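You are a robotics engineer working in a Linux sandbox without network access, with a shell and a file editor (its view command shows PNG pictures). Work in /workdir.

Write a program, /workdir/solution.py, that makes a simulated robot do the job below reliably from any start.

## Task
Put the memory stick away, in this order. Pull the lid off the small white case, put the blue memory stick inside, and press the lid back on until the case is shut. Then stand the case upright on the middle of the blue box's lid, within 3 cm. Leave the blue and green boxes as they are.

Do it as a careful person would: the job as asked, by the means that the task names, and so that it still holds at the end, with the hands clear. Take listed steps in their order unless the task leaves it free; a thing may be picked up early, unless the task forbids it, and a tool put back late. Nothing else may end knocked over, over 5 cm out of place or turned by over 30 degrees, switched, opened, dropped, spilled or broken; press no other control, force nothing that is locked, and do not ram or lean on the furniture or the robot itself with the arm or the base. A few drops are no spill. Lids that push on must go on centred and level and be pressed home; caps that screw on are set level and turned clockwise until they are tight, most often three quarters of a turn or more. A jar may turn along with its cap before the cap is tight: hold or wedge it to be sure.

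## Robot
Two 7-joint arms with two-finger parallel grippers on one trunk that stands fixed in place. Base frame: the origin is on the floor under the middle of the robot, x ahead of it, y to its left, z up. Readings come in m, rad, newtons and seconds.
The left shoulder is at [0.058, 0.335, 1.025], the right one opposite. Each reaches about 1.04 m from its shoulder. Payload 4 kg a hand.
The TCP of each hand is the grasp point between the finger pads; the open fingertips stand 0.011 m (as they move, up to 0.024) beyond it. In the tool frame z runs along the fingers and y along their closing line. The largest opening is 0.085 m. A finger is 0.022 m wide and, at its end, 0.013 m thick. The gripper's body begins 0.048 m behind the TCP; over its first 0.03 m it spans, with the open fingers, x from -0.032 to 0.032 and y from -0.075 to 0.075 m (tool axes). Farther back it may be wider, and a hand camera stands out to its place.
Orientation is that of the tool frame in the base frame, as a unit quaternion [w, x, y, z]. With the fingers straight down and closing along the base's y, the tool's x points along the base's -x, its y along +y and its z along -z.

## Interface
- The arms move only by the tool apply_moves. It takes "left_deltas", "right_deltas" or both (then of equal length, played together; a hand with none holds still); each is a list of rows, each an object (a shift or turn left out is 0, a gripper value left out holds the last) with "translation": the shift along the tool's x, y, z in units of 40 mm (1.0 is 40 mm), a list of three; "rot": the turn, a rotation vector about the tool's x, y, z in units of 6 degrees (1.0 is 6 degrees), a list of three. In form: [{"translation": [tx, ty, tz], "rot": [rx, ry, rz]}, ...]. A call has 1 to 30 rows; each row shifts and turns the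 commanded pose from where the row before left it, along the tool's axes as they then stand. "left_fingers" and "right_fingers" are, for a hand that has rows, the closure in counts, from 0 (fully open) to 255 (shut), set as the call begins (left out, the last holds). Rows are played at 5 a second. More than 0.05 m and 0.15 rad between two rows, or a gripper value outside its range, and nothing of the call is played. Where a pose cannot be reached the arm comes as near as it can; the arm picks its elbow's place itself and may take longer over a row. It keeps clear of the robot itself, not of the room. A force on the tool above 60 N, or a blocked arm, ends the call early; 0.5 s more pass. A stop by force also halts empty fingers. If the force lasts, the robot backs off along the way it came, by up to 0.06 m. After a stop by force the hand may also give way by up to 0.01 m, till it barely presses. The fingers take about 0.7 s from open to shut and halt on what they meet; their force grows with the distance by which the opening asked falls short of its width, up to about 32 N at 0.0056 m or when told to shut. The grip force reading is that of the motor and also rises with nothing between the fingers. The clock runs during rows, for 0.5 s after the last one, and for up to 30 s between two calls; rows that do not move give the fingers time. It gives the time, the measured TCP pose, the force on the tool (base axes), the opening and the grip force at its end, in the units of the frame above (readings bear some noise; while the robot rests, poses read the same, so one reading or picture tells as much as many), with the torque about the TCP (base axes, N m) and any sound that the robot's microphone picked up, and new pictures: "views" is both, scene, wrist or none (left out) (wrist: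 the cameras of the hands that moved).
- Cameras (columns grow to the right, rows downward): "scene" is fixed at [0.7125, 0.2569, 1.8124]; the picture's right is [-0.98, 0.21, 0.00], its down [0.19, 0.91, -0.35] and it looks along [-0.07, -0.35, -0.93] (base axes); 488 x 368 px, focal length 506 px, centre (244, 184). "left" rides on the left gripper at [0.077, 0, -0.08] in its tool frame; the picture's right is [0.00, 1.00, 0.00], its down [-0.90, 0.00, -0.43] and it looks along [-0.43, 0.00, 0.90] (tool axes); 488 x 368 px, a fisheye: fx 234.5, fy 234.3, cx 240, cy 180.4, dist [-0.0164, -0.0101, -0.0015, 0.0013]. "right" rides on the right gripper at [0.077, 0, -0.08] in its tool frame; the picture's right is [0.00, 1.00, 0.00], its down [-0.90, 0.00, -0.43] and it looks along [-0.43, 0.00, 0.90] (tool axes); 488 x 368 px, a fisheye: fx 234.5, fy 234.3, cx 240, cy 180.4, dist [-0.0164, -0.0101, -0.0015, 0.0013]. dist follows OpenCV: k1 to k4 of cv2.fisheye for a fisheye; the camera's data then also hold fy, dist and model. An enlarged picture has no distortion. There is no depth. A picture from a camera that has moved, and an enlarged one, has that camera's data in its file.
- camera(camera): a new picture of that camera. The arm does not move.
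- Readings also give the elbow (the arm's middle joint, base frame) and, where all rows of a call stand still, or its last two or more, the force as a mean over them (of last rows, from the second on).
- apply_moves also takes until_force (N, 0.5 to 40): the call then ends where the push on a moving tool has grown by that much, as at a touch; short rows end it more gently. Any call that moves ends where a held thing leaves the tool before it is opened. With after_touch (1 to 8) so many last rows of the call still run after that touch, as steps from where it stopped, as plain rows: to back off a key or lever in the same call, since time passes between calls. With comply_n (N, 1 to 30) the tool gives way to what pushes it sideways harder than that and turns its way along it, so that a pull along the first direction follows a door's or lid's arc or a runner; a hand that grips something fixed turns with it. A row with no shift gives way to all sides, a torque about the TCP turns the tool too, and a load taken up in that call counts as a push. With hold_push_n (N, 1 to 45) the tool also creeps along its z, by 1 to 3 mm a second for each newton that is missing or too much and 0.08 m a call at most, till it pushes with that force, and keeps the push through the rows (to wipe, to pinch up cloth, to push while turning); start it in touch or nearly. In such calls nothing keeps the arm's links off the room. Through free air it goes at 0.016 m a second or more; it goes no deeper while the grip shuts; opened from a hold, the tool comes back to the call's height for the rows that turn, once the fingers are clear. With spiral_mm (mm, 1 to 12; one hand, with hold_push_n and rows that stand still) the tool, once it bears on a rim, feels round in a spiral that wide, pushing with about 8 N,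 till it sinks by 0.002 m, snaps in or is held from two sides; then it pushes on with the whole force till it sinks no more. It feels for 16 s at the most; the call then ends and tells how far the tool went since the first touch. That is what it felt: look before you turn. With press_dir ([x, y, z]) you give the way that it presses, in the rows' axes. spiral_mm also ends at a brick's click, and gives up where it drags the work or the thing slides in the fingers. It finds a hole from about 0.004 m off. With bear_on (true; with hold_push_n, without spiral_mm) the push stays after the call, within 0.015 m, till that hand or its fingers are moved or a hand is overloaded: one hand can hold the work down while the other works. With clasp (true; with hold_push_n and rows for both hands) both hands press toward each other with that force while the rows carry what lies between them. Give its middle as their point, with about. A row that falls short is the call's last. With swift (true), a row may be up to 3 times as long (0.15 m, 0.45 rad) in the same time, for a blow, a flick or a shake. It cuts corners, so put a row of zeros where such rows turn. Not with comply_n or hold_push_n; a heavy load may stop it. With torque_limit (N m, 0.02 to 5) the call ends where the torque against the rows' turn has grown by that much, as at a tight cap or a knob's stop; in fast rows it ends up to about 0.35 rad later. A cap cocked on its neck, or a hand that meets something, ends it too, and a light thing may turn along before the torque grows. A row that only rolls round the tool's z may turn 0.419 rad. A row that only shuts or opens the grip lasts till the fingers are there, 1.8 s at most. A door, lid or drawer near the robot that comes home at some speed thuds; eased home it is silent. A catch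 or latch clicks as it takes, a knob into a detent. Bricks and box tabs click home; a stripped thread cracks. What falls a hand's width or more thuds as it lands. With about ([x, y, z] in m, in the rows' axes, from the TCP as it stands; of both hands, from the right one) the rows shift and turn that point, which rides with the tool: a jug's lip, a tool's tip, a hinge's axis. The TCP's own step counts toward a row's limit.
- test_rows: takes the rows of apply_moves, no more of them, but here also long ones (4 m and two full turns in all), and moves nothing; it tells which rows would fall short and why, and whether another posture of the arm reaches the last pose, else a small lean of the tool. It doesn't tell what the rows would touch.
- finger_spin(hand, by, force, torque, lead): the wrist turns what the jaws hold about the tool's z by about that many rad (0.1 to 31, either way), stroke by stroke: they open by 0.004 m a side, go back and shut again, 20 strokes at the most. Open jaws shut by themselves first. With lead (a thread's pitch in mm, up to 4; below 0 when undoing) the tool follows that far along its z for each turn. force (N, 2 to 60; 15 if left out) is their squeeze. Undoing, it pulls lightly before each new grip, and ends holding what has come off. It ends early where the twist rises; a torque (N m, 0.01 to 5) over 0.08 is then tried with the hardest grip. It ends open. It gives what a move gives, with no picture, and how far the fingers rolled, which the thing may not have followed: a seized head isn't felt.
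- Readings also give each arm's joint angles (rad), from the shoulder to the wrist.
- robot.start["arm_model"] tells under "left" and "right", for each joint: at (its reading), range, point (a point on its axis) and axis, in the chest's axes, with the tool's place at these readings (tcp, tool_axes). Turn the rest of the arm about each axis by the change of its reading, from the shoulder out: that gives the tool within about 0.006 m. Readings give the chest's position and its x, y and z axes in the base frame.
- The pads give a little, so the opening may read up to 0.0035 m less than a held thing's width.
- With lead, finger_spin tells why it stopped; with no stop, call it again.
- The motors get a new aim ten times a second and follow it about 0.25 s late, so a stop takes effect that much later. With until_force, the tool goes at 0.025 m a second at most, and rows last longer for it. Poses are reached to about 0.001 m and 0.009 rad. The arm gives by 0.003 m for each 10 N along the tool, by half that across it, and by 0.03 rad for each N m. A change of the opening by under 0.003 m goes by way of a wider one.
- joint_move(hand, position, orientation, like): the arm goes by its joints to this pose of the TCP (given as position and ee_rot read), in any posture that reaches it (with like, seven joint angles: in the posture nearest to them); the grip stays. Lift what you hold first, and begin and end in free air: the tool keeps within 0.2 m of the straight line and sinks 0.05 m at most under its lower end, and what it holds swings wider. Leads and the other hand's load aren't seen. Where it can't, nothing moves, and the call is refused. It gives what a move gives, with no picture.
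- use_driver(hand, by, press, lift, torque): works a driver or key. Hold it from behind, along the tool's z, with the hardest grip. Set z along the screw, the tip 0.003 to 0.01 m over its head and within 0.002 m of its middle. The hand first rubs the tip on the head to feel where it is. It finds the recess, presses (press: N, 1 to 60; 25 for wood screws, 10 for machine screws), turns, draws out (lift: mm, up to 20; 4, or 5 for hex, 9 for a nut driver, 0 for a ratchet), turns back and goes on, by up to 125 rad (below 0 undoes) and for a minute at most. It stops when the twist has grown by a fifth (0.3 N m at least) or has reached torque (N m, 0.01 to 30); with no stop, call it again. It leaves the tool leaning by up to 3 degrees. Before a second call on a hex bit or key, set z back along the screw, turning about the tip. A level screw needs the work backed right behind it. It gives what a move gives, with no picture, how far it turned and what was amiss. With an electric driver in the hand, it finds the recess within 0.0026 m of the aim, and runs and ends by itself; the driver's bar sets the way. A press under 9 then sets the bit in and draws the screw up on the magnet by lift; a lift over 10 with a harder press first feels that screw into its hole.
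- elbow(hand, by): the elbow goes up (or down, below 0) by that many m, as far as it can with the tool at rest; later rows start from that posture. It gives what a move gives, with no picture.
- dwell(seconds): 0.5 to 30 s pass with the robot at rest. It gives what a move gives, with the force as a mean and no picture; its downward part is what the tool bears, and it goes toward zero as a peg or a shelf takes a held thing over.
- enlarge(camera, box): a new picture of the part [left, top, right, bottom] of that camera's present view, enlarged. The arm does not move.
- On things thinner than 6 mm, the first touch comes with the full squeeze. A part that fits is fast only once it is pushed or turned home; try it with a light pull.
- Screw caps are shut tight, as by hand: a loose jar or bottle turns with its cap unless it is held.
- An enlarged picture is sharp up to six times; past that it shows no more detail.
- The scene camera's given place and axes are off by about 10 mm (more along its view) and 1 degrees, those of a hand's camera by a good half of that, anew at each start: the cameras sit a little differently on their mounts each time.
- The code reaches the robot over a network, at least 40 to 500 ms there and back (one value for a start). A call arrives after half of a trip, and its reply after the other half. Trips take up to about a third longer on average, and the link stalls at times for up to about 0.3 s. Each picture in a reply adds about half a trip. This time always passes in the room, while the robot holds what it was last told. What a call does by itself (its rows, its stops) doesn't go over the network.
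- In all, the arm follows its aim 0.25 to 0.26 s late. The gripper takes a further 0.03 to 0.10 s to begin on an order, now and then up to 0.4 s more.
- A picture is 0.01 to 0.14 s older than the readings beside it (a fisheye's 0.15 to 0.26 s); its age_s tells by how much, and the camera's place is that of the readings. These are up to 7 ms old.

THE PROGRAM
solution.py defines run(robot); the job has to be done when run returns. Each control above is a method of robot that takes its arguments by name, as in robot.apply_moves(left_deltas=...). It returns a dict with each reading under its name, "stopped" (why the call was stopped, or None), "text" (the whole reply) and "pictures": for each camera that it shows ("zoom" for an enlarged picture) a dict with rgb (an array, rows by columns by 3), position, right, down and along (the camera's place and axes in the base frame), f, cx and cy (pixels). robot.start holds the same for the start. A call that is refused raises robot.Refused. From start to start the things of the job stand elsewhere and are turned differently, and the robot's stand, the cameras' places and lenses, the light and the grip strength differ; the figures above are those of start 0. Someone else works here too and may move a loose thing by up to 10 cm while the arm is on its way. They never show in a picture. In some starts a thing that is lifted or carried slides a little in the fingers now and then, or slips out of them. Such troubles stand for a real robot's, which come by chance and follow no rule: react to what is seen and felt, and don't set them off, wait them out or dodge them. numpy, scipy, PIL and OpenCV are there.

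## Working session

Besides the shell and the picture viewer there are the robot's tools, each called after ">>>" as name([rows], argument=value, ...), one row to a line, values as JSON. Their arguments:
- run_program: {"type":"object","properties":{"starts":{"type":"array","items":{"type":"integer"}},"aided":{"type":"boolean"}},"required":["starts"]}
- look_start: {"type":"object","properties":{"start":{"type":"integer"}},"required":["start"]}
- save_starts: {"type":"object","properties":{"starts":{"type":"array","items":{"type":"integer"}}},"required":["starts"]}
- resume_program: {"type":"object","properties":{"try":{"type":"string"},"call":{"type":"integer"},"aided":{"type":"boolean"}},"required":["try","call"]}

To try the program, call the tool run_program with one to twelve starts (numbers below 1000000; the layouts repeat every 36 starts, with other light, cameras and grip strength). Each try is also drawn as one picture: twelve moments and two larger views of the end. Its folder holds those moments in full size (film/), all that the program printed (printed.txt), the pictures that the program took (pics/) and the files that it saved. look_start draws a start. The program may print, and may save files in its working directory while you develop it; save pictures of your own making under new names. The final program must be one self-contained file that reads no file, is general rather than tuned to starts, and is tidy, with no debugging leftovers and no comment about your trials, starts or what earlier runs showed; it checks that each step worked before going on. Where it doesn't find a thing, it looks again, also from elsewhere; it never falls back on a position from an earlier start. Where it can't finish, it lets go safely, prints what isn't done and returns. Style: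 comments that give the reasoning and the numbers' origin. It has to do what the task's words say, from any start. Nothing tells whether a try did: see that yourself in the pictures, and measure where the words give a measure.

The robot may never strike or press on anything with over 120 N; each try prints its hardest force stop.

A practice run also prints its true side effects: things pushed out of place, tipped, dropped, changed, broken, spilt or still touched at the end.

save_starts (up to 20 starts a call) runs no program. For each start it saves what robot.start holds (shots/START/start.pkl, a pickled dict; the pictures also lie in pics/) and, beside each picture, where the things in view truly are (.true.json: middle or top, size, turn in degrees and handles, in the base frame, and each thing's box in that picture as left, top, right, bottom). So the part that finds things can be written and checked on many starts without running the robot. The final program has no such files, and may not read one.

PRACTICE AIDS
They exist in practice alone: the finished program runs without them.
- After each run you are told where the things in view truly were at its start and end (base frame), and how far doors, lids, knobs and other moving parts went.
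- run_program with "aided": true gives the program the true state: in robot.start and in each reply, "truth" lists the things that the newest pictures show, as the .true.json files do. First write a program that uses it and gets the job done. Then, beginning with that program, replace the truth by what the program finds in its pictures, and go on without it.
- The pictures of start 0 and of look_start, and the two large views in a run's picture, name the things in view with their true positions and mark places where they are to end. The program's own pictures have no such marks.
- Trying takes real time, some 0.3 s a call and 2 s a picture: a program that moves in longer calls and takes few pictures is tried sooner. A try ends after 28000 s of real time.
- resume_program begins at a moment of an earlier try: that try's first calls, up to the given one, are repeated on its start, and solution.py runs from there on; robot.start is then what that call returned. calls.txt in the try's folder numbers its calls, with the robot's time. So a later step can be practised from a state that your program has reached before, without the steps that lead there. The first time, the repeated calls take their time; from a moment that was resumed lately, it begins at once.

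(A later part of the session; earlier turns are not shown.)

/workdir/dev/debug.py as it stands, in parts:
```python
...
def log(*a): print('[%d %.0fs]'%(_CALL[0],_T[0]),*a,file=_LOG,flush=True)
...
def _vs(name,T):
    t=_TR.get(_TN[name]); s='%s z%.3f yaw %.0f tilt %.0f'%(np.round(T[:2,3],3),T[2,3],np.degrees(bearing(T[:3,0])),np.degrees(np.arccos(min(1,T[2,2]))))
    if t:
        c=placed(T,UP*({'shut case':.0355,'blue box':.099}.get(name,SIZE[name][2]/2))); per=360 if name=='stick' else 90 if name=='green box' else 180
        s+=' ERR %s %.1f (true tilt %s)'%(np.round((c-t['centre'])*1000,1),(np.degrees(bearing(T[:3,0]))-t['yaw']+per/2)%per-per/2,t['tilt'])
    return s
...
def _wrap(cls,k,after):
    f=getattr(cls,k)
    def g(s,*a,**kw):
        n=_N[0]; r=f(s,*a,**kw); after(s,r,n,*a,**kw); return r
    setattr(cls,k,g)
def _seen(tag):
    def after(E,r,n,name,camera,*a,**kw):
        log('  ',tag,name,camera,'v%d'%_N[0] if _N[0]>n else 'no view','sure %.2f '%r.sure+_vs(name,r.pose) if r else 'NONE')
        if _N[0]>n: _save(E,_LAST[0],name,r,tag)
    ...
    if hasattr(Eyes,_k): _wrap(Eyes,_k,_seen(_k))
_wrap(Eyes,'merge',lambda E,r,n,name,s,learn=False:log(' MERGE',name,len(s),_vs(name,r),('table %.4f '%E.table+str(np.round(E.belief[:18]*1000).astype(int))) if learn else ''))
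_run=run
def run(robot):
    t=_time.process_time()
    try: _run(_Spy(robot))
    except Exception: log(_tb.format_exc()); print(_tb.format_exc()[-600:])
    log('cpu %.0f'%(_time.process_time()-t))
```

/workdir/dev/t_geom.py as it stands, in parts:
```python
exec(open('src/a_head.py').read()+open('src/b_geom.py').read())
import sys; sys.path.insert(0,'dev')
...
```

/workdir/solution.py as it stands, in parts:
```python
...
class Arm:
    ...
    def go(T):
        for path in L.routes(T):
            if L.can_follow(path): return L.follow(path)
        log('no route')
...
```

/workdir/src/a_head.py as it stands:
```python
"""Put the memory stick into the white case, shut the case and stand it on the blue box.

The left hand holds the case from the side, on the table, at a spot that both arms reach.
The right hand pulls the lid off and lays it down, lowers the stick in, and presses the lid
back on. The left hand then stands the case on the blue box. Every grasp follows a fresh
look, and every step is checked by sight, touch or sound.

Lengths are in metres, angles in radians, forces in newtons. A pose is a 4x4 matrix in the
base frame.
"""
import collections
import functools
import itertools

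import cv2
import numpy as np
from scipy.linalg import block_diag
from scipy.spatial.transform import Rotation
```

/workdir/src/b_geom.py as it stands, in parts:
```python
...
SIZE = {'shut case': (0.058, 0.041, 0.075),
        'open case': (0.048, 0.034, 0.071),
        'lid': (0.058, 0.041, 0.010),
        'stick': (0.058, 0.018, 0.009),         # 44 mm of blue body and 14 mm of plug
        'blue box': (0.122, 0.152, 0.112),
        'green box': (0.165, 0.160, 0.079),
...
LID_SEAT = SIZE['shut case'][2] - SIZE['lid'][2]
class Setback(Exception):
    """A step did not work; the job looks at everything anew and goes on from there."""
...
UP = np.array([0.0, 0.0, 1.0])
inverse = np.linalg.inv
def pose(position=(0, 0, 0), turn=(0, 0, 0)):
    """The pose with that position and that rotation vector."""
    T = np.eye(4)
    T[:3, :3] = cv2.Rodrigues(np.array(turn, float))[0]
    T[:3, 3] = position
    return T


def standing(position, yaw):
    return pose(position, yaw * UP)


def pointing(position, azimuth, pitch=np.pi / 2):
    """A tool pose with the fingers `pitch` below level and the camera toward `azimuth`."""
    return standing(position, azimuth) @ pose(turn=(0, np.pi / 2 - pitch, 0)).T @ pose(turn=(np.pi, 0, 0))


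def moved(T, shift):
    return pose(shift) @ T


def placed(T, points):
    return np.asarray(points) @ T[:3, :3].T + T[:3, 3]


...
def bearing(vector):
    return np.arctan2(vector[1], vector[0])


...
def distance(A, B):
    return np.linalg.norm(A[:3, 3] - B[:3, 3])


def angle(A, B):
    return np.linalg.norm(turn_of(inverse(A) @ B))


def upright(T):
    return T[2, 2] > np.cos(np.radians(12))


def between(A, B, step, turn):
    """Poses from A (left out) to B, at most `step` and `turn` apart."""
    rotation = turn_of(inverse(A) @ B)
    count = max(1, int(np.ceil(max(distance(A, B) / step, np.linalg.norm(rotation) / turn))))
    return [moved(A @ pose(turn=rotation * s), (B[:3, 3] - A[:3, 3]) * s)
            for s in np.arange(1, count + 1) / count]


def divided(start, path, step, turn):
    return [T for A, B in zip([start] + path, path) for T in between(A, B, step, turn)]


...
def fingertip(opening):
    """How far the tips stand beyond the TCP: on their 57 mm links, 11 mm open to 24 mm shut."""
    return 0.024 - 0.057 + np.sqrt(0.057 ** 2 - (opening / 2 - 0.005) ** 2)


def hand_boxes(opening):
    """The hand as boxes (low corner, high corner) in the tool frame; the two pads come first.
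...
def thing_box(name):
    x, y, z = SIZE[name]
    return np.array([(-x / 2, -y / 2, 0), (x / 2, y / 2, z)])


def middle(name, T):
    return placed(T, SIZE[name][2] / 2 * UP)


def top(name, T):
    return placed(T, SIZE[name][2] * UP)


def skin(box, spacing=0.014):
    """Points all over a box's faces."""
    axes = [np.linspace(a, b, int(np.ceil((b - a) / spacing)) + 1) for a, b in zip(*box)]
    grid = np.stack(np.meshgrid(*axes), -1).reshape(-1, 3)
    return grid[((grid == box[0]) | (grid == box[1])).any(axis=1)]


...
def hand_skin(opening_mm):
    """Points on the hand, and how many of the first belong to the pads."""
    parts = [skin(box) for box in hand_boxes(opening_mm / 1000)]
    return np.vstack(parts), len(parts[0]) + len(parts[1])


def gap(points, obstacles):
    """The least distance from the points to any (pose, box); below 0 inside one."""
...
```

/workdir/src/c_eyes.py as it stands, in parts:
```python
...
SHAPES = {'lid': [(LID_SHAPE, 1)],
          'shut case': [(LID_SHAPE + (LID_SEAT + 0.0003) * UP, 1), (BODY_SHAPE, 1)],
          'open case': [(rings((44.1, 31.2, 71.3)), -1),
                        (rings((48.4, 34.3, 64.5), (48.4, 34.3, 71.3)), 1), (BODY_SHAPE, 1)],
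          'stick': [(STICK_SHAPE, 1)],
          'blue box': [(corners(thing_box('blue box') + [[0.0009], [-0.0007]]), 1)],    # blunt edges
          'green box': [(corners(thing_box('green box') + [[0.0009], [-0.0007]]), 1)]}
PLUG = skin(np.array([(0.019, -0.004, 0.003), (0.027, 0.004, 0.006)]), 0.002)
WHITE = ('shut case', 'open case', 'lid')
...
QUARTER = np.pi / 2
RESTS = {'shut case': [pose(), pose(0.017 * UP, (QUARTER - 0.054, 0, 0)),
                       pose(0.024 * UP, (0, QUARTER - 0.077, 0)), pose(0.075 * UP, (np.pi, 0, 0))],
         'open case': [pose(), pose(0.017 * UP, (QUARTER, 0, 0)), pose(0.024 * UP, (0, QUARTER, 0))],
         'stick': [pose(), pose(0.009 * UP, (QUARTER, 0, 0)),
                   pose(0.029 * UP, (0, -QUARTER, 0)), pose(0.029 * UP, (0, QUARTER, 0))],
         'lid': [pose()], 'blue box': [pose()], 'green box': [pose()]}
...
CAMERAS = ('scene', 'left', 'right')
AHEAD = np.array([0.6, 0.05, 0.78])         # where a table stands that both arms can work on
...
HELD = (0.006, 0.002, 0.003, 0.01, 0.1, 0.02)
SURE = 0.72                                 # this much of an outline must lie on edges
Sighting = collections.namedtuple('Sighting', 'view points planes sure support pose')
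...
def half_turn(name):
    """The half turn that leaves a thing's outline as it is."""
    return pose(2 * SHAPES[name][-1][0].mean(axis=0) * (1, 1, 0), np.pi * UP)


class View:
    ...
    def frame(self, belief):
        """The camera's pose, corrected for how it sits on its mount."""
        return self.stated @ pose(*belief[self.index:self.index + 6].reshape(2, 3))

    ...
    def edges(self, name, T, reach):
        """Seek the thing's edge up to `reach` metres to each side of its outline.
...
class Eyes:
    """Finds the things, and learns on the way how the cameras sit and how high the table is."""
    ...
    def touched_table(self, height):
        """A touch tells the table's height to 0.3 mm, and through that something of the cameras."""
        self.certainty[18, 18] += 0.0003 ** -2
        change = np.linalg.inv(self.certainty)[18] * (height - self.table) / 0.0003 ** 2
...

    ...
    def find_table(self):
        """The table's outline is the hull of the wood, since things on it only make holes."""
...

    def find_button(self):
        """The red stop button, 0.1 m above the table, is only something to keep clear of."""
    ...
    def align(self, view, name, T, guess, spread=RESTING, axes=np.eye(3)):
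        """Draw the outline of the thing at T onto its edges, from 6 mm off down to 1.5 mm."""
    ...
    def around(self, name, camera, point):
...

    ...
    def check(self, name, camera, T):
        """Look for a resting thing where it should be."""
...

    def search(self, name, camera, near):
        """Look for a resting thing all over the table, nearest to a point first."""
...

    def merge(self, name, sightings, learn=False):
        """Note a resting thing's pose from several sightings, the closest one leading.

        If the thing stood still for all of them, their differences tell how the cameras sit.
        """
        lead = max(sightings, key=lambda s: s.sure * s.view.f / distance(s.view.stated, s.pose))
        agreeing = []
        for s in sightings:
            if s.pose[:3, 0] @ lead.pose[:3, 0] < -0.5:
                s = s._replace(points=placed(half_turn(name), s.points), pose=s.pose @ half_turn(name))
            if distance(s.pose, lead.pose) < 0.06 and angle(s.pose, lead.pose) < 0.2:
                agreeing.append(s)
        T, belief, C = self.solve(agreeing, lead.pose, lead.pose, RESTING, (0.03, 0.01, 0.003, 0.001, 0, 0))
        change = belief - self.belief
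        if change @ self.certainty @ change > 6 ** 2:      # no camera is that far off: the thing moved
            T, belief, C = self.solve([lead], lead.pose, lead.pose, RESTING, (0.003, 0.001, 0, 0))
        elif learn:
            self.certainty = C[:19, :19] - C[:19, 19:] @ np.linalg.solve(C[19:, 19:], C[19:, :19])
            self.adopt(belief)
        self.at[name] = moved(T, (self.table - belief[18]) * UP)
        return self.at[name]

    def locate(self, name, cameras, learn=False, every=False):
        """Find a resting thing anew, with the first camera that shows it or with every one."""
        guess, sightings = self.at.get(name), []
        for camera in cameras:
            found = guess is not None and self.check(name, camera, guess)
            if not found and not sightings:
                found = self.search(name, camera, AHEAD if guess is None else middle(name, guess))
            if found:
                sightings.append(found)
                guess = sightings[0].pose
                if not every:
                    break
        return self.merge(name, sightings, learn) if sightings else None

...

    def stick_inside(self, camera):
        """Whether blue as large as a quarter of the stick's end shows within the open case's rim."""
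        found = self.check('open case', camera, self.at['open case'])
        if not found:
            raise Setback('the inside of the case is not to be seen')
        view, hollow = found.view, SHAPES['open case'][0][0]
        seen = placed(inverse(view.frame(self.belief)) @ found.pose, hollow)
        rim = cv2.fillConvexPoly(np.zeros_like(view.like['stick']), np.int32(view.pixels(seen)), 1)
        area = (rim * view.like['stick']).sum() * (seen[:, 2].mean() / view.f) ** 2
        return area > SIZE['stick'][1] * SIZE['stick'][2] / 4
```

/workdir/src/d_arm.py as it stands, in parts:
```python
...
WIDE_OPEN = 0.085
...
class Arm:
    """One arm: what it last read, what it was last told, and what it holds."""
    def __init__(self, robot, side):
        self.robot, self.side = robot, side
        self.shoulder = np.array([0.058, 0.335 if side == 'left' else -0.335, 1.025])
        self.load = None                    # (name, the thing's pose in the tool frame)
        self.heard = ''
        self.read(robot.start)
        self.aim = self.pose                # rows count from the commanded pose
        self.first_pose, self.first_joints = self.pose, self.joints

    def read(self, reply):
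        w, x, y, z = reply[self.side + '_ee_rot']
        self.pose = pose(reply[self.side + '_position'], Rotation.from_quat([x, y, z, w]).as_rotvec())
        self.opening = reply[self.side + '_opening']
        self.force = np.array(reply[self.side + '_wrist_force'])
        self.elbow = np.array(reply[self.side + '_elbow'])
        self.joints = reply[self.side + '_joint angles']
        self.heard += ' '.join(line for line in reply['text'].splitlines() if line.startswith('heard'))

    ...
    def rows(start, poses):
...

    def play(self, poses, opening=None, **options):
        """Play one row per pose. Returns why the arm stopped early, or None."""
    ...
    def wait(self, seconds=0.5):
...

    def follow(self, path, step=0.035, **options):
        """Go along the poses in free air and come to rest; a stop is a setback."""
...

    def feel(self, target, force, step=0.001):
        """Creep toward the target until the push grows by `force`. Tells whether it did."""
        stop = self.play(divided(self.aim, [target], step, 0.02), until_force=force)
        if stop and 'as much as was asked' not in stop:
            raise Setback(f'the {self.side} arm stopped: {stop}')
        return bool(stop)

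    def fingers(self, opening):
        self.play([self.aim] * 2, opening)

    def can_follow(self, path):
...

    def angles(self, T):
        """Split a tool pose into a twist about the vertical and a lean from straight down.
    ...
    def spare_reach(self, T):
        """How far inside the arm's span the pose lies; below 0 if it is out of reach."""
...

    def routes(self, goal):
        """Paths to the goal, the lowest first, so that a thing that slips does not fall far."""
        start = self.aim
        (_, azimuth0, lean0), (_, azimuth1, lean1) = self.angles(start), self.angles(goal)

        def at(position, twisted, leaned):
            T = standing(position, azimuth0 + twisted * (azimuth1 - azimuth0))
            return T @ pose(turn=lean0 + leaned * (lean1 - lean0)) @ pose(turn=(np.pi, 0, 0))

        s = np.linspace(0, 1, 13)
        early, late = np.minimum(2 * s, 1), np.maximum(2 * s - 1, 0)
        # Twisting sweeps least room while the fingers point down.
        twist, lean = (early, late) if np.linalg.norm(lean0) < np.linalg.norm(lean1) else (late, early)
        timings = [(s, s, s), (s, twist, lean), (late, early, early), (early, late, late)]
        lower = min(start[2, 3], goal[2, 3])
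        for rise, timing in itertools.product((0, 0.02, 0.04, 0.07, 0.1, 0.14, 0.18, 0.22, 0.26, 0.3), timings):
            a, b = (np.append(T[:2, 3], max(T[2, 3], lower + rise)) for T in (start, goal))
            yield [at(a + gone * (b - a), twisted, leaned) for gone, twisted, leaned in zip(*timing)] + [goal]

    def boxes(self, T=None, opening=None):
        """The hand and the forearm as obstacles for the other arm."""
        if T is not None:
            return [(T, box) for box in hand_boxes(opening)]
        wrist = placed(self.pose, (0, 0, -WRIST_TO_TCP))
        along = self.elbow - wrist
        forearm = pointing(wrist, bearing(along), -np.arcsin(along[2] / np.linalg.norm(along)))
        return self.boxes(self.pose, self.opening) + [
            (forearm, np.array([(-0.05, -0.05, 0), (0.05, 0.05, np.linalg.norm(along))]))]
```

View /workdir/dev/m1.png

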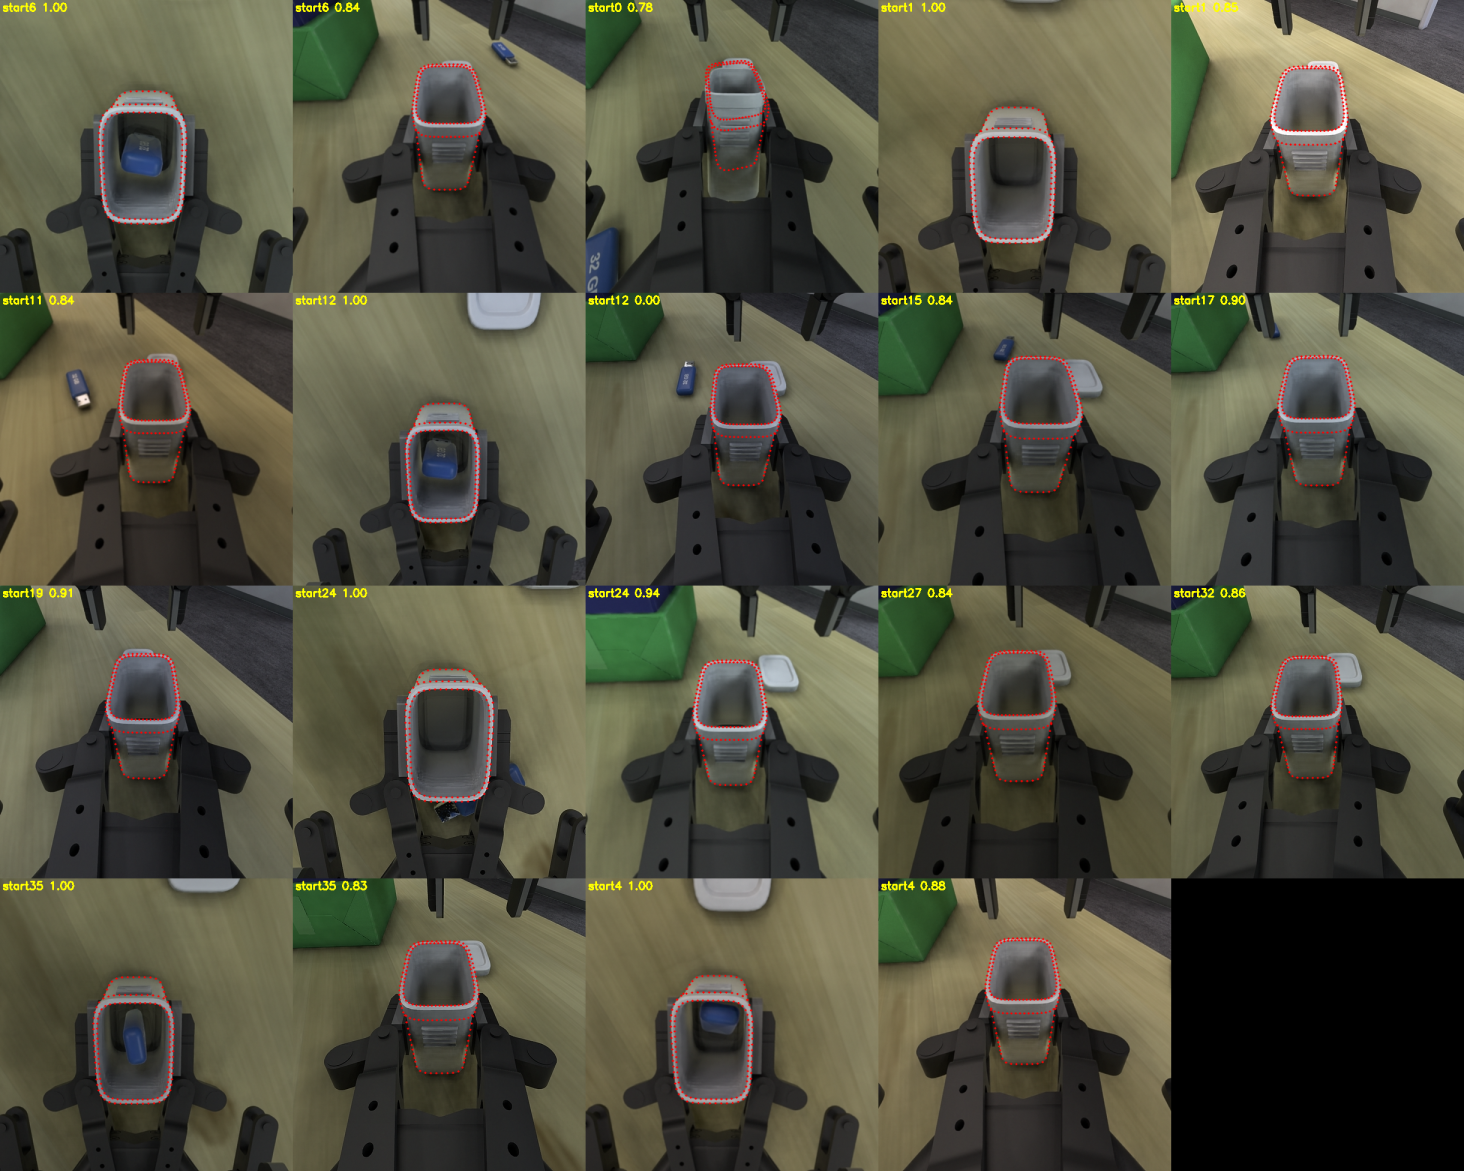

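```bash
cd /workdir && python - <<'EOF'
def edit(f,pairs):
    s=open(f).read()
    for a,b in pairs:
        assert s.count(a)==1,(f,s.count(a),a)
        s=s.replace(a,b)
    open(f,'w').write(s)
s=open('src/c_eyes.py').read()
a=s.index("    def locate("); b=s.index("    def stick_inside")
s=s[:a]+'''    def locate(self, name, cameras, every=False):
        """Find a resting thing anew, with the first camera that shows it or with every one."""
        known, sightings = self.at.get(name), []
        for camera in cameras:
            guess = sightings[0].pose if sightings else known
            found = guess is not None and self.check(name, camera, guess)
            if not found and not sightings:
                found = self.search(name, camera, AHEAD if guess is None else middle(name, guess))
            if found:
                sightings.append(found)
                if not every:
                    break
        if not sightings:
            return None
        T = self.merge(name, sightings)
        if known is not None and name != 'stick' and angle(T @ half_turn(name), known) < angle(T, known):
            T = T @ half_turn(name)         # the same pose, told as it was before
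        self.at[name] = T
        return T

    def glimpse(self, name, camera, T):
        """Measure a thing in that camera's hand, where it may have slid from T. None if unseen."""
        view, tool = self.around(name, camera, middle(name, T)), self.arms[camera].pose
        if not view:
            return None
        # One camera tells depth and tilt poorly, so T stands unless another pose fits clearly better.
        kept = Sighting(view, *view.edges(name, inverse(view.frame(self.belief)) @ T, 0.0015), T)
        slides = [(0, 0, 0)] + [sign * slide for slide in np.diag([0.008, 0.008, 0.25]) for sign in (1, -1)]
        fits = [self.align(view, name, tool @ pose((x, 0, z), (0, turn, 0)) @ inverse(tool) @ T, T, HELD, tool[:3, :3])
                for x, z, turn in slides]
        weights = [1.25, 1.1] + [1] * 6
        best = ([kept] + fits)[np.argmax([w * s.support for w, s in zip(weights, [kept] + fits)])]
        return best if best is kept or best.sure > SURE else None

'''+s[b:]
open('src/c_eyes.py','w').write(s)
edit('src/c_eyes.py',[
("def merge(self, name, sightings, learn=False):","def merge(self, name, sightings):"),
('''"""Note a resting thing's pose from several sightings, the closest one leading.

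        If the thing stood still for all of them, their differences tell how the cameras sit.
''','''"""A resting thing's pose from several sightings, the closest one leading.

        Their differences tell how the cameras sit, if the thing's outline is true enough.
'''),
("elif learn:","elif len(agreeing) > 1 and name in WHITE + ('blue box',):"),
("""        self.at[name] = moved(T, (self.table - belief[18]) * UP)
        return self.at[name]
""","""        return moved(T, (self.table - belief[18]) * UP)
"""),
])
edit('src/b_geom.py',[("def placed(T, points):",'''def backed(T, by):
    return T @ pose((0, 0, -by))


def placed(T, points):''')])
edit('src/d_arm.py',[
("""        self.shoulder = np.array([0.058, 0.335 if side == 'left' else -0.335, 1.025])
        self.load = None                    # (name, the thing's pose in the tool frame)
""","""        outward = 1 if side == 'left' else -1
        self.shoulder = np.array([0.058, 0.335 * outward, 1.025])
        # At rest the hand is high up at its own side, with its camera on the table's middle.
        self.home = pointing((0.38, 0.32 * outward, 1.1), np.radians(-50 * outward), np.radians(50))
        self.grip = None                    # how the fingers hold a thing, if they do
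        self.load = None                    # that thing's name, once it is lifted
"""),
("        self.first_pose, self.first_joints = self.pose, self.joints\n",""),
("        self.force = np.array(reply[self.side + '_wrist_force'])\n",""),
("        self.joints = reply[self.side + '_joint angles']\n",""),
("""        stop = self.play(divided(self.aim, [target], step, 0.02), until_force=force)
""","""        stop = self.play(divided(self.aim, [target], step, 0.02) + [target], until_force=force)
"""),
("    def fingers(self, opening):",'''    def toward(self, T):
        """The aim that brings the tool to T nearby, allowing for how far it now misses its aim."""
        return T @ inverse(self.pose) @ self.aim

    def fingers(self, opening):'''),
("""            yield [at(a + gone * (b - a), twisted, leaned) for gone, twisted, leaned in zip(*timing)] + [goal]
""","""            path = [at(a + gone * (b - a), twisted, leaned) for gone, twisted, leaned in zip(*timing)]
            yield path[:1] + path + path[-1:] + [goal]      # a pause keeps the corners from being cut
"""),
("""    def boxes(self, T=None, opening=None):
        \"\"\"The hand and the forearm as obstacles for the other arm.\"\"\"
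        if T is not None:
            return [(T, box) for box in hand_boxes(opening)]
""","""    def boxes(self):
        \"\"\"The hand and the forearm as obstacles for the other arm.\"\"\"
"""),
("return self.boxes(self.pose, self.opening) + [","return [(self.pose, box) for box in hand_boxes(self.opening)] + ["),
])
edit('dev/debug.py',[("lambda E,r,n,name,s,learn=False:log(' MERGE',name,len(s),_vs(name,r),('table %.4f '%E.table+str(np.round(E.belief[:18]*1000).astype(int))) if learn else ''))",
"lambda E,r,n,name,s:len(s)>1 and log(' MERGE',name,len(s),_vs(name,r),'table %.4f '%E.table))")])
EOF
cat > src/e_hands.py <<'EOF'


# ---------------------------------------------------------------------------- grips
# The tool's pose in a thing's frame, and the thing's width between the pads.
Grip = collections.namedtuple('Grip', 'pose width')


def side_grips(pitch, height, back):
    """Grips on the case's body from its four sides, the two across its width first."""
    length, width, _ = SIZE['open case']
    return [Grip(standing((0, 0, 0), yaw) @ pointing((-back, 0, height), 0, np.radians(pitch)), across)
            for yaw, across in ((0, width), (np.pi, width), (QUARTER, length), (-QUARTER, length))]


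def top_grips(x, z, width, yaws=(0, np.pi), rest=pose()):
    """Grips from above at x, straight ones first, with the pads' lowest corner at z."""
    grips = []
    for lean, yaw in itertools.product(np.radians([0, 20, -20, 35, -35]), yaws):
        T = pointing((0, 0, 0), yaw, QUARTER - lean)
        tip = np.array([x, 0, z + 0.011 * abs(np.sin(lean))])
        grips.append(Grip(inverse(rest) @ moved(T, tip - placed(T, fingertip(width) * UP)), width))
    return grips


def stick_grips(rest, width):
    """Near an end, with the camera at that end: turned to hang, the stick has it uppermost."""
    return top_grips(-0.021, 0.001, width, [np.pi], rest) + top_grips(0.010, 0.001, width, [0], rest)


def rolled(grips):
    return [Grip(grip.pose @ pose(turn=np.pi * UP), grip.width) for grip in grips]


def ajar(grip):
    """An opening with 14 mm to spare on each side."""
    return min(grip.width + 0.028, WIDE_OPEN)


# The hand's housing is 53 mm thick at 80 mm behind the TCP. At 17 degrees it clears the table
# by 9 mm and the fingers stay below the lid; at 30 degrees it also clears the stick and the lid.
STEADY = side_grips(17, 0.036, 0.012)[:2]
BODY_GRIPS = side_grips(30, 0.030, 0.018) + side_grips(17, 0.036, 0.012)
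TUMBLED = rolled(BODY_GRIPS + side_grips(-30, 0.045, 0.018))    # for a case on its side or head
GRIPS = {'shut case': BODY_GRIPS + TUMBLED + top_grips(0, 0.055, 0.041),
         'open case': BODY_GRIPS + TUMBLED + top_grips(0, 0.051, 0.034),
         'lid': top_grips(0, 0.001, 0.041),
         'stick': stick_grips(pose(), 0.018)
         + [grip for rest in (RESTS['stick'][1], RESTS['stick'][1] @ pose(0.009 * UP, (np.pi, 0, 0)))
            for grip in stick_grips(rest, 0.009)]
         + [grip for rest in RESTS['stick'][2:]
            for grip in top_grips(middle('stick', rest)[0], 0.040, 0.018, rest=rest)]}

# ---------------------------------------------------------------------------- handling things
# A thing to be moved. goals(arm, grip) lists poses for it, the best first. They may lie on
# or in a target, which is looked at again while the thing waits `rise` above and `aside`.
Errand = collections.namedtuple('Errand', 'name goals target rise aside', defaults=(None, 0.016, 0.0))

MARGINS = (0.02, 0.008, 0.002)              # room round the hand: ample, enough, the least
STANDOFF = 0.07                             # from here the open fingers are clear of any thing


class Hands:
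    """Picks things up, carries them and sets them down, clear of everything else."""

    def __init__(self, robot):
        self.robot = robot
        self.left, self.right = Arm(robot, 'left'), Arm(robot, 'right')
        self.eyes = Eyes(robot, {'left': self.left, 'right': self.right})
        self.at = self.eyes.at
        self.barred = []                    # (arm, pose) that the arm was not able to get to

    def other(self, arm):
        return self.right if arm is self.left else self.left

    # ---- room
    def things(self, *without):
        return [(T, thing_box(name)) for name, T in self.at.items() if name not in without]

    def clear(self, arm, T, opening, margin, *without):
        """Whether the hand can be at T. The other hand counts only if it cannot be sent home."""
        if arm.spare_reach(T) < 0.01 or any(
                arm is owner and distance(T, S) < 0.03 and angle(T, S) < 0.15 for owner, S in self.barred):
            return False
        points, pads = hand_skin(round(opening * 1000))
        points, other = placed(T, points), self.other(arm)
        return (points[:pads, 2].min() > self.eyes.table - 0.001 and points[pads:, 2].min() > self.eyes.table + 0.005
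                and gap(points, self.things(*without) + (other.boxes() if other.grip else [])) > margin)

    def suits(self, arm, T, grip, margin, *without):
        """Whether the hand can hold a thing at T, and come and go along its fingers."""
        stages = ((0, grip.width), (STANDOFF, ajar(grip)), (0, ajar(grip)))
        return all(self.clear(arm, backed(T @ grip.pose, by), opening, margin, *without) for by, opening in stages)

    def places(self, name, near, rests=1):
        """Poses for a thing on free table, nearest to a pose first, and rather not by the edge."""
        found, others, heading = [], self.things(name), bearing(near[:3, 1]) - QUARTER
        for x, y in itertools.product(np.arange(0.36, 0.76, 0.025), np.arange(-0.3, 0.31, 0.025)):
            point = np.array([x, y, self.eyes.table])
            inland = self.eyes.inland(point)
            if inland > 0.06 and gap(point[None], others) > 0.07:
                cost = np.hypot(*(point - near[:3, 3])[:2]) + 2 * max(0, 0.11 - inland)
                found += [(cost + 0.05 * abs(np.sin(turn)) + 0.001 * abs(turn), standing(point, heading + turn) @ rest)
                          for turn in np.radians(np.arange(-180, 180, 22.5)) for rest in RESTS[name][:rests]]
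        return [T for _, T in sorted(found, key=lambda place: place[0])]

    # ---- planning
    def goal(self, arm, grip, errand, margins):
        """The first goal that the arm can serve with this grip, at the widest margin, or None."""
        without = (errand.name, errand.target) if errand.target in WHITE else (errand.name,)
        return next((T for margin, T in itertools.product(margins, errand.goals(arm, grip))
                     if self.suits(arm, T, grip, margin, *without)), None)

    def plan(self, errand, start):
        """A free arm and a grip that suit the thing both at `start` and at a goal, or None."""
        arms = (self.left, self.right) if errand.name.endswith('case') else (self.right, self.left)
        # Rather than squeeze past the hand that holds the case, that hand lets go.
        margins = MARGINS[:2] if self.left.grip else MARGINS
        return next(((arm, grip) for margin, arm, grip in itertools.product(margins, arms, GRIPS[errand.name])
                     if not arm.grip and self.suits(arm, start, grip, margin, errand.name)
                     and self.goal(arm, grip, errand, [margin]) is not None), None)

    def stopover(self, errand):
        """An errand that leaves the thing where a second grip can take it on to its goal."""
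        name = errand.name
        places = self.places(name, pose((0.55, 0, 0)), 3 if name.endswith('case') else 1)
        for T in places[:300]:
            halfway = Errand(name, lambda arm, grip: [T])
            if self.plan(halfway, self.at[name]) and self.plan(errand, T):
                return halfway
        raise Setback(f'no hand can take the {name} where it has to go')

    # ---- moving through free air
    def travel(self, arm, goal, opening=None, onward=()):
        """Go by the lowest route that keeps 2 cm clear, or as much as its two ends allow."""
        if not self.other(arm).grip and goal is not arm.home:
            self.park(self.other(arm))
        obstacles = self.things() + self.other(arm).boxes()
        points = hand_skin(round(max(arm.opening, opening or 0) * 1000))[0]
        if arm.load:
            points = np.vstack([points, placed(inverse(arm.grip.pose), skin(thing_box(arm.load)))])

        def room(T):
            there = placed(T, points)
            return min(gap(there, obstacles), there[:, 2].min() - self.eyes.table + 0.008)

        ends = [(T, room(T) - 0.002) for T in (arm.aim, goal)]

        def free(T):
            return room(T) > min(0.02, *(least + 0.25 * distance(T, end) for end, least in ends))

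        routes = (path for path in arm.routes(goal) if all(arm.spare_reach(T) > -0.01 for T in path[3:-1])
                  and all(map(free, divided(arm.aim, path, 0.02, 0.15))))
        for path in itertools.islice(routes, 8):
            if arm.can_follow(path + list(onward)):
                arm.follow(path, 0.025 if arm.load else 0.035, opening=opening)
                return
        self.barred.append((arm, goal))
        raise Setback(f'the {arm.side} arm finds no free way')

    def park(self, arm):
        if distance(arm.aim, arm.home) > 0.01 or angle(arm.aim, arm.home) > 0.1:
            self.travel(arm, arm.home, WIDE_OPEN)

    def look_from(self, arm, point, pitch, reach):
        """Aim the hand's camera at a point from `reach` away, if there is room for that."""
        for turn in np.radians([0, 30, -30, 60, -60, 90, -90]):
            T = pointing((0, 0, 0), bearing(point - arm.shoulder) + turn, np.radians(pitch))
            T = moved(T, point - placed(T @ self.eyes.mounts[arm.side], reach * UP))
            if self.clear(arm, T, WIDE_OPEN, 0.025):
                self.travel(arm, T, WIDE_OPEN)
                return True
        return False

    # ---- looking
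    def see(self, name, cameras, every=False):
        if self.eyes.locate(name, cameras, every) is None:
            raise Setback(f'the {name} is not to be seen')
        return self.at[name]

    def find(self, *names):
        """Find the first of these things that shows; free hands look from more places if need be."""
        spots = [AHEAD + (x, y, 0) for x, y in ((0, 0), (0.05, 0.2), (-0.1, 0), (0.05, -0.2))]
        arms = [arm for arm in (self.right, self.left) if not arm.grip]
        for spot, arm in [(None, None), *itertools.product(spots, arms)]:
            if arm is None or self.look_from(arm, spot, 50, 0.42):
                for name in names:
                    if self.eyes.locate(name, CAMERAS, every=True) is not None:
                        return name
        self.at.pop(names[0], None)
        raise Setback(f'the {names[0]} is nowhere to be seen')

    # ---- taking
    def grasp(self, arm, name, grip):
        """Close in on a thing, with a look at each stage. False if it was moved on the way."""
        planned = self.at[name]
        self.travel(arm, backed(planned @ grip.pose, STANDOFF), ajar(grip), [planned @ grip.pose])
        outside = arm.aim
        self.see(name, (arm.side, 'scene', self.other(arm).side), every=name != 'stick')
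        for by in (0.03, 0, 0):
            if distance(self.at[name], planned) > 0.015 or angle(self.at[name], planned) > 0.2:
                arm.follow([outside], 0.01)
                return False
            if arm.feel(arm.toward(backed(self.at[name] @ grip.pose, by)), 4, 0.004):
                raise Setback(f'the {arm.side} hand touched something on its way to the {name}')
            self.eyes.locate(name, (arm.side, 'scene'))
        arm.grip = grip
        arm.fingers(0)
        if abs(arm.opening - grip.width) > 0.004:
            raise Setback(f'the {arm.side} fingers did not close on the {name}')
        self.eyes.locate(name, (arm.side,))     # the pads have centred it
        arm.grip = Grip(inverse(self.at[name]) @ arm.pose, grip.width)
        return True

    def lift(self, arm, name):
        arm.load = name
        del self.at[name]
        arm.follow([moved(arm.aim, 0.016 * UP)], 0.006)

    def fetch(self, errand):
        """Pick a thing up in a way that suits its errand. Returns the arm that has it."""
        for _ in range(6):
            plan = self.plan(errand, self.at[errand.name])
            if plan and self.grasp(plan[0], errand.name, plan[1]):
                self.lift(plan[0], errand.name)
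                return plan[0]
            if not plan and self.left.grip:
                self.release(self.left)
            elif not plan:
                halfway = self.stopover(errand)
                self.put(self.fetch(halfway), halfway)
        raise Setback(f'the {errand.name} does not stay where it was seen')

    # ---- bringing
    def weigh_up(self, arm):
        """Make sure of the load, and note how it has slid between the pads."""
        if abs(arm.opening - arm.grip.width) > 0.004:
            raise Setback(f'the {arm.load} has slipped from its grip')
        found = self.eyes.glimpse(arm.load, arm.side, arm.pose @ inverse(arm.grip.pose))
        if found:
            arm.grip = Grip(inverse(found.pose) @ arm.pose, arm.grip.width)

    def carry(self, arm, errand):
        """Bring the load up to a goal, till a look at both changes nothing. Returns that goal."""
        self.weigh_up(arm)
        for looks in range(6):
            goal = self.goal(arm, arm.grip, errand, MARGINS)
            if goal is None:
                raise Setback(f'the {arm.side} hand cannot bring the {errand.name} to its place')
            tool = goal @ arm.grip.pose
            side = tool[:3, 1] * np.sign(tool[:3, 1] @ (arm.shoulder - tool[:3, 3]))
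            standby = moved(tool, errand.rise * UP + errand.aside * side)
            if looks and distance(arm.aim, standby) < 0.006 and angle(arm.aim, standby) < 0.1:
                return goal
            self.travel(arm, standby, onward=[tool])
            self.weigh_up(arm)
            if errand.target == 'blue box':     # too near for the hand's own camera
                self.see(errand.target, ('scene', self.other(arm).side))
            elif errand.target and not self.other(arm).grip or errand.aside:
                self.see(errand.target, (arm.side, self.other(arm).side, 'scene'))
        raise Setback(f'the {errand.name} does not come to rest over its place')

    def put(self, arm, errand):
        """Carry the load to a goal, lower it till it is borne, let go and look at it."""
        goal = self.carry(arm, errand)
        if not arm.feel(arm.toward(moved(goal @ arm.grip.pose, -0.012 * UP)), 2.5, 0.0012):
            raise Setback(f'nothing bears the {errand.name}')
        self.at[errand.name] = goal
        self.release(arm)
        self.see(errand.name, (arm.side, 'scene', self.other(arm).side))

    # ---- letting go
    def release(self, arm):
        """Open the fingers and draw them back the way they point."""
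        if arm.grip:
            arm.fingers(ajar(arm.grip))
        arm.grip = arm.load = None
        arm.play(between(arm.aim, moved(backed(arm.aim, STANDOFF), 0.008 * UP), 0.012, 1))

    def unload(self, arm):
        """Set a load down on free table or, failing that, straight below."""
        try:
            arm.follow([moved(arm.aim, 0.03 * UP)], 0.006)
            places = self.places(arm.load, arm.pose @ inverse(arm.grip.pose))[:400]
            self.put(arm, Errand(arm.load, lambda arm, grip: places))
        except Setback:
            if arm.load and arm.opening > 0.004:
                arm.play(between(arm.aim, moved(arm.aim, -0.3 * UP), 0.003, 1), until_force=2.5)

    def let_go(self):
        """Put down what is carried, let go of what is held, and send both hands home."""
        for arm in (self.right, self.left):
            arm.wait()
            if arm.load and arm.opening > 0.004:
                self.unload(arm)
            if arm.grip or arm.pose[2, 3] < self.eyes.table + 0.12:
                self.release(arm)
        for arm in (self.right, self.left):
            try:
                self.park(arm)
            except Setback as setback:
                print(setback)
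EOF
cat > src/f_job.py <<'EOF'


# ---------------------------------------------------------------------------- the job
ATTEMPTS = 10
LID_GRIPS = top_grips(0, LID_SEAT + 0.001, 0.041)[:2]       # on the shut case, to go with STEADY


def turned(arm, grip, point, T=pose()):
    """A pose at a point, at every turn about the vertical; the least twist of the wrist first."""
    poses = [standing(point, yaw) @ T for yaw in np.radians(np.arange(0, 360, 15))]
    return sorted(poses, key=lambda S: abs(arm.angles(S @ grip.pose)[0] - 0.001))


class Job(Hands):
    """The steps of the job. After a setback they are taken up from what the cameras show."""

    def __init__(self, robot):
        super().__init__(robot)
        self.filled = False                 # the stick was let go inside the case
        self.shut = False                   # and the lid was pressed home over it
        self.touched = False                # the shut case's height was felt

    def work(self):
        self.survey()
        if 'shut case' in self.at and not self.shut:
            self.open_case()
        if 'open case' in self.at:
            self.fill_case()
            self.close_case()
        self.deliver()

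    def undone(self):
        steps = ['put the stick into the case'] * (not self.filled) + ['shut the case'] * (not self.shut)
        return ', '.join(steps + ['stand the case on the blue box'])

    # ---- what is where
    def survey(self):
        self.find('blue box')
        if self.eyes.table_outline is None:
            self.eyes.find_table()
            self.eyes.find_button()
        if self.eyes.locate('green box', CAMERAS, every=True) is None:
            self.at['green box'] = moved(self.at['blue box'], -SIZE['green box'][2] * UP)   # it bears the blue one
        # An open case is the harder to mistake; the lid alone may look like a shut one.
        if self.find(*(['open case'] * self.touched + ['shut case'])) == 'open case':
            self.at.pop('shut case', None)
            self.shut = False
            self.find('lid')
        else:
            self.at.pop('open case', None)
            self.at.pop('lid', None)
        if not self.touched:
            self.find('stick')
        elif not self.shut and self.eyes.locate('stick', CAMERAS, every=True) is None:
            self.at.pop('stick', None)

    # ---- holding the case
    def steadying(self, name, T, margin):
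        """Which of the STEADY grips suits the case at T and leaves its top to the right hand."""
        if upright(T) and T[2, 3] < self.eyes.table + 0.01:
            for side in (0, 1):
                if (self.right.spare_reach(backed(T @ LID_GRIPS[side].pose, STANDOFF)) > margin
                        and self.suits(self.left, T, STEADY[side], margin, name)
                        and self.suits(self.right, T, LID_GRIPS[side], margin, name)):
                    return side
        return None

    def steady(self, name):
        """Hold the case on the table with the left hand, after shifting it to where both reach."""
        for _ in range(6):
            if self.left.grip:
                return
            side = self.steadying(name, self.at[name], 0.012)
            if side is not None:
                self.grasp(self.left, name, STEADY[side])
                continue
            good = (T for T in self.places(name, self.at[name]) if self.steadying(name, T, 0.03) is not None)
            spots = list(itertools.islice(good, 60))
            errand = Errand(name, lambda arm, grip: spots)
            self.put(self.fetch(errand), errand)
        raise Setback(f'the {name} does not stay where it was seen')

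    def get_bearings(self, arm, name):
        """A close look from another side than the grasp's shows how the hand's camera sits."""
        if self.look_from(arm, middle(name, self.at[name]), 55, 0.24):
            self.see(name, (arm.side, 'scene', self.other(arm).side), every=True)

    def tap(self, arm, force=2.5):
        """Come down on the lid's middle with shut fingertips. Returns the height where they stop."""
        tips = top('shut case', self.at['shut case']) + fingertip(0) * UP
        T = pointing(tips, bearing(arm.pose[:3, 0]))
        arm.follow([arm.toward(moved(T, 0.014 * UP))], 0.01, opening=0)
        if not arm.feel(arm.toward(moved(T, -0.02 * UP)), 2.5):
            raise Setback('the lid is not where it was seen')
        height = arm.pose[2, 3] - fingertip(0)
        if force > 2.5:
            arm.feel(moved(arm.aim, -0.02 * UP), force)
        arm.follow([moved(T, 0.014 * UP)], 0.005)
        return height

    # ---- the steps
    def open_case(self):
        arm = self.right
        if not self.touched:
            self.get_bearings(self.left, 'shut case')
        self.steady('shut case')
        grip = max(LID_GRIPS, key=lambda grip: grip.pose[:3, 0] @ self.left.grip.pose[:3, 2])
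        if not self.touched:
            self.get_bearings(arm, 'shut case')
            self.travel(arm, backed(self.at['shut case'] @ grip.pose, STANDOFF), ajar(grip))
            self.see('shut case', ('right', 'left', 'scene'), every=True)
            self.eyes.touched_table(self.tap(arm) - SIZE['shut case'][2])
            self.touched = True
        if not self.grasp(arm, 'shut case', grip):
            raise Setback('the case moved in the left hand')
        # The lid comes off at about 6 N, within 10 mm; 2 mm a row keep the jerk small.
        arm.load, arm.grip = 'lid', Grip(moved(arm.grip.pose, -LID_SEAT * UP), grip.width)
        self.at['open case'] = self.at.pop('shut case')
        arm.follow([moved(arm.aim, 0.022 * UP)], 0.002)
        places = self.places('lid', arm.pose @ inverse(arm.grip.pose))[:400]
        self.put(arm, Errand('lid', lambda arm, grip: places))
        self.see('open case', CAMERAS[::-1])

    def over_opening(self, arm, grip):
        """The stick hanging in the case's middle by its held end, the pads 4 mm above the rim."""
        hand, pads = hand_skin(round(ajar(grip) * 1000))
        hand = placed(grip.pose, hand)
        hang = pose(turn=(0, -np.sign(hand[:pads, 0].mean()) * QUARTER, 0)) @ pose(-middle('stick', pose()))
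        hand = placed(hang, hand)
        lowest = hand[np.hypot(hand[:, 0], hand[:, 1]) < 0.045, 2].min()    # of what is over the case
        return turned(arm, grip, top('open case', self.at['open case']) + (0.004 - lowest) * UP, hang)

    def look_inside(self):
        """Look straight down into the case: the camera is tilted 25 degrees from the fingers."""
        for arm in (self.right, self.left):
            if not arm.grip and self.look_from(arm, top('open case', self.at['open case']), 65, 0.19):
                self.see('open case', (arm.side, 'scene'))
                self.filled = self.eyes.stick_inside(arm.side)
                return self.filled
        raise Setback('no hand can look into the case')

    def fill_case(self):
        self.steady('open case')
        if 'stick' not in self.at and self.look_inside():
            return
        self.filled = False
        self.find('stick')
        # Its lower end hangs 35 mm deep at the goal, so it waits 50 mm higher.
        errand = Errand('stick', self.over_opening, 'open case', rise=0.05)
        arm = self.fetch(errand)
        tool = self.carry(arm, errand) @ arm.grip.pose
        arm.follow([arm.toward(moved(tool, errand.rise * UP))], 0.005)
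        if arm.feel(arm.toward(tool), 3, 0.003) and arm.pose[2, 3] > tool[2, 3] + 0.015:
            raise Setback('the stick met the rim')
        self.release(arm)
        self.steady('open case')
        if not self.look_inside():
            raise Setback('the stick is not in the case')

    def on_rim(self, arm, grip):
        """The lid's two poses on the case, for a grip straight enough to press with."""
        seat = moved(self.at['open case'], LID_SEAT * UP)
        return [seat, seat @ half_turn('lid')] if -grip.pose[2, 2] > np.cos(np.radians(15)) else []

    def close_case(self):
        self.find('lid')
        # The lid waits beside the case, where it hides nothing of the rim.
        errand = Errand('lid', self.on_rim, 'open case', rise=0.02, aside=0.06)
        arm = self.fetch(errand)
        # The lid finds its seat from 2 mm off. There it bears 1 to 3 mm high, on the rim 5 mm.
        for x, y in ((0, 0), (0, 0), (0.002, 0), (-0.002, 0), (0, 0.002), (0, -0.002)):
            tool = self.carry(arm, errand) @ pose((x, y, 0)) @ arm.grip.pose
            arm.follow([moved(tool, errand.rise * UP)], 0.012)
            arm.feel(arm.toward(moved(tool, 0.009 * UP)), 3, 0.003)
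            arm.heard = ''
            arm.feel(arm.toward(moved(tool, -0.008 * UP)), 3)
            if arm.pose[2, 3] < tool[2, 3] + 0.0042:
                arm.feel(moved(arm.aim, -0.02 * UP), 13)    # it snaps at 11 N and slides in the pads from 15 N
            if 'snap' in arm.heard:
                break
            arm.follow([moved(tool, errand.rise * UP)], 0.004)
        else:
            raise Setback('the lid does not find its seat')
        self.at['shut case'] = self.at.pop('open case')
        self.release(arm)
        self.see('shut case', (arm.side, self.other(arm).side, 'scene'))
        self.tap(arm, 20)
        if self.tap(arm) > top('shut case', self.at['shut case'])[2] + 0.0012:
            raise Setback('the lid stands higher than it did at first')
        self.shut = True
        self.release(arm)

    def on_box(self, arm, grip):
        return turned(arm, grip, top('blue box', self.at['blue box']))

    def delivered(self):
        """Whether the case stands on the box's middle; 2 of the 3 cm, as the cameras may be off."""
        case = self.at['shut case']
        return upright(case) and distance(case, pose(top('blue box', self.at['blue box']))) < 0.02

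    def deliver(self):
        errand = Errand('shut case', self.on_box, 'blue box')
        if self.left.grip:
            self.lift(self.left, 'shut case')
            self.put(self.left, errand)
        elif not self.delivered():
            self.put(self.fetch(errand), errand)
        self.let_go()
        self.see('blue box', CAMERAS, every=True)
        self.see('shut case', CAMERAS, every=True)
        if not self.delivered():
            raise Setback('the case does not stand on the middle of the box')


def run(robot):
    job = Job(robot)
    for _ in range(ATTEMPTS):
        try:
            job.work()
            print('Done: the stick is in the shut case, which stands on the blue box.')
            return
        except (Setback, robot.Refused) as setback:
            print(f'Setback: {setback}.')
            job.let_go()
    print(f'Not done: {job.undone()}.')
EOF
python - <<'EOF'
s=open('/workdir/dev/debug.py').read()
s=s.replace("_run=run\n","""def _P(T): return '%s az %.0f pitch %.0f'%(np.round(T[:3,3],3),np.degrees(bearing(T[:3,0]+T[:3,2])),np.degrees(np.arcsin(np.clip(-T[2,2],-1,1))))
def _before(cls,k,fmt):
    f=getattr(cls,k)
    def g(s,*a,**kw): log(k,fmt(s,*a,**kw)); return f(s,*a,**kw)
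    setattr(cls,k,g)
for _k in('survey','open_case','fill_case','close_case','deliver','let_go','look_inside'): _before(Job,_k,lambda s:'='*20)
_before(Hands,'grasp',lambda s,arm,name,g:'%s %s grip %s %s'%(arm.side,name,[i for i,h in enumerate(GRIPS[name]) if h is g],_P(s.at[name]@g.pose)))
_before(Hands,'stopover',lambda s,e:e.name)
_wrap(Hands,'travel',lambda s,r,n,arm,goal,*a,**k:log(' travel',arm.side,_P(goal),'err',np.round((arm.pose-goal)[:3,3]*1000,1)))
_wrap(Hands,'grasp',lambda s,r,n,arm,name,g:log(' grasped',r,'%.4f'%arm.opening,np.round((arm.grip.pose-g.pose)[:3,3]*1000,1) if r else ''))
_wrap(Hands,'carry',lambda s,r,n,arm,e:(_G.__setitem__(0,r@arm.grip.pose),log(' carried',e.name,_P(_G[0]))))
_G=[np.eye(4)]
_wrap(Arm,'feel',lambda s,r,n,t,f,*a:r and log(' felt',f,np.round(s.pose[:3,3],4),'vs goal',np.round((s.pose-_G[0])[:3,3]*1000,1)))
_wrap(Arm,'can_follow',lambda s,r,n,p:r or log(' cannot follow',s.side,s.robot.test_rows(**{s.side+'_deltas':s.rows(s.aim,p)})['text'][:150].replace('\\n',' ')))
_wrap(Job,'tap',lambda s,r,n,*a:log(' tap %.4f table %.4f'%(r,s.eyes.table)))
_wrap(Eyes,'stick_inside',lambda s,r,n,*a:log(' inside',r))
_print=print
def print(*a): log('PRINT',*a); _print(*a)
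_run=run
""")
s=s.replace("'sure %.2f '%r.sure+_vs(name,r.pose) if r else 'NONE')","'sure %.2f '%r.sure+_vs(name,r.pose)+(' KEPT' if tag=='glimpse' and r.pose is a[0] else '') if r else 'NONE')")
s=s.replace("log('cpu %.0f'%(_time.process_time()-t))","print('%.0f s, cpu %.0f'%(_T[0],_time.process_time()-t))")
open('/workdir/dev/debug.py','w').write(s)
EOF
cat > build.sh <<'EOF'
#!/bin/sh
# ./build.sh [extra files appended for development]
cd /workdir && cat src/a_head.py src/b_geom.py src/c_eyes.py src/d_arm.py src/e_hands.py src/f_job.py "$@" > solution.py && python -c "import ast;ast.parse(open('/workdir/solution.py').read())"
EOF
chmod +x build.sh; ./build.sh dev/debug.py && cd /tmp && python -c "exec(open('/workdir/solution.py').read()); _print({k:len(v) for k,v in GRIPS.items()})"
```

```text
{'shut case': 30, 'open case': 30, 'lid': 10, 'stick': 50}
```

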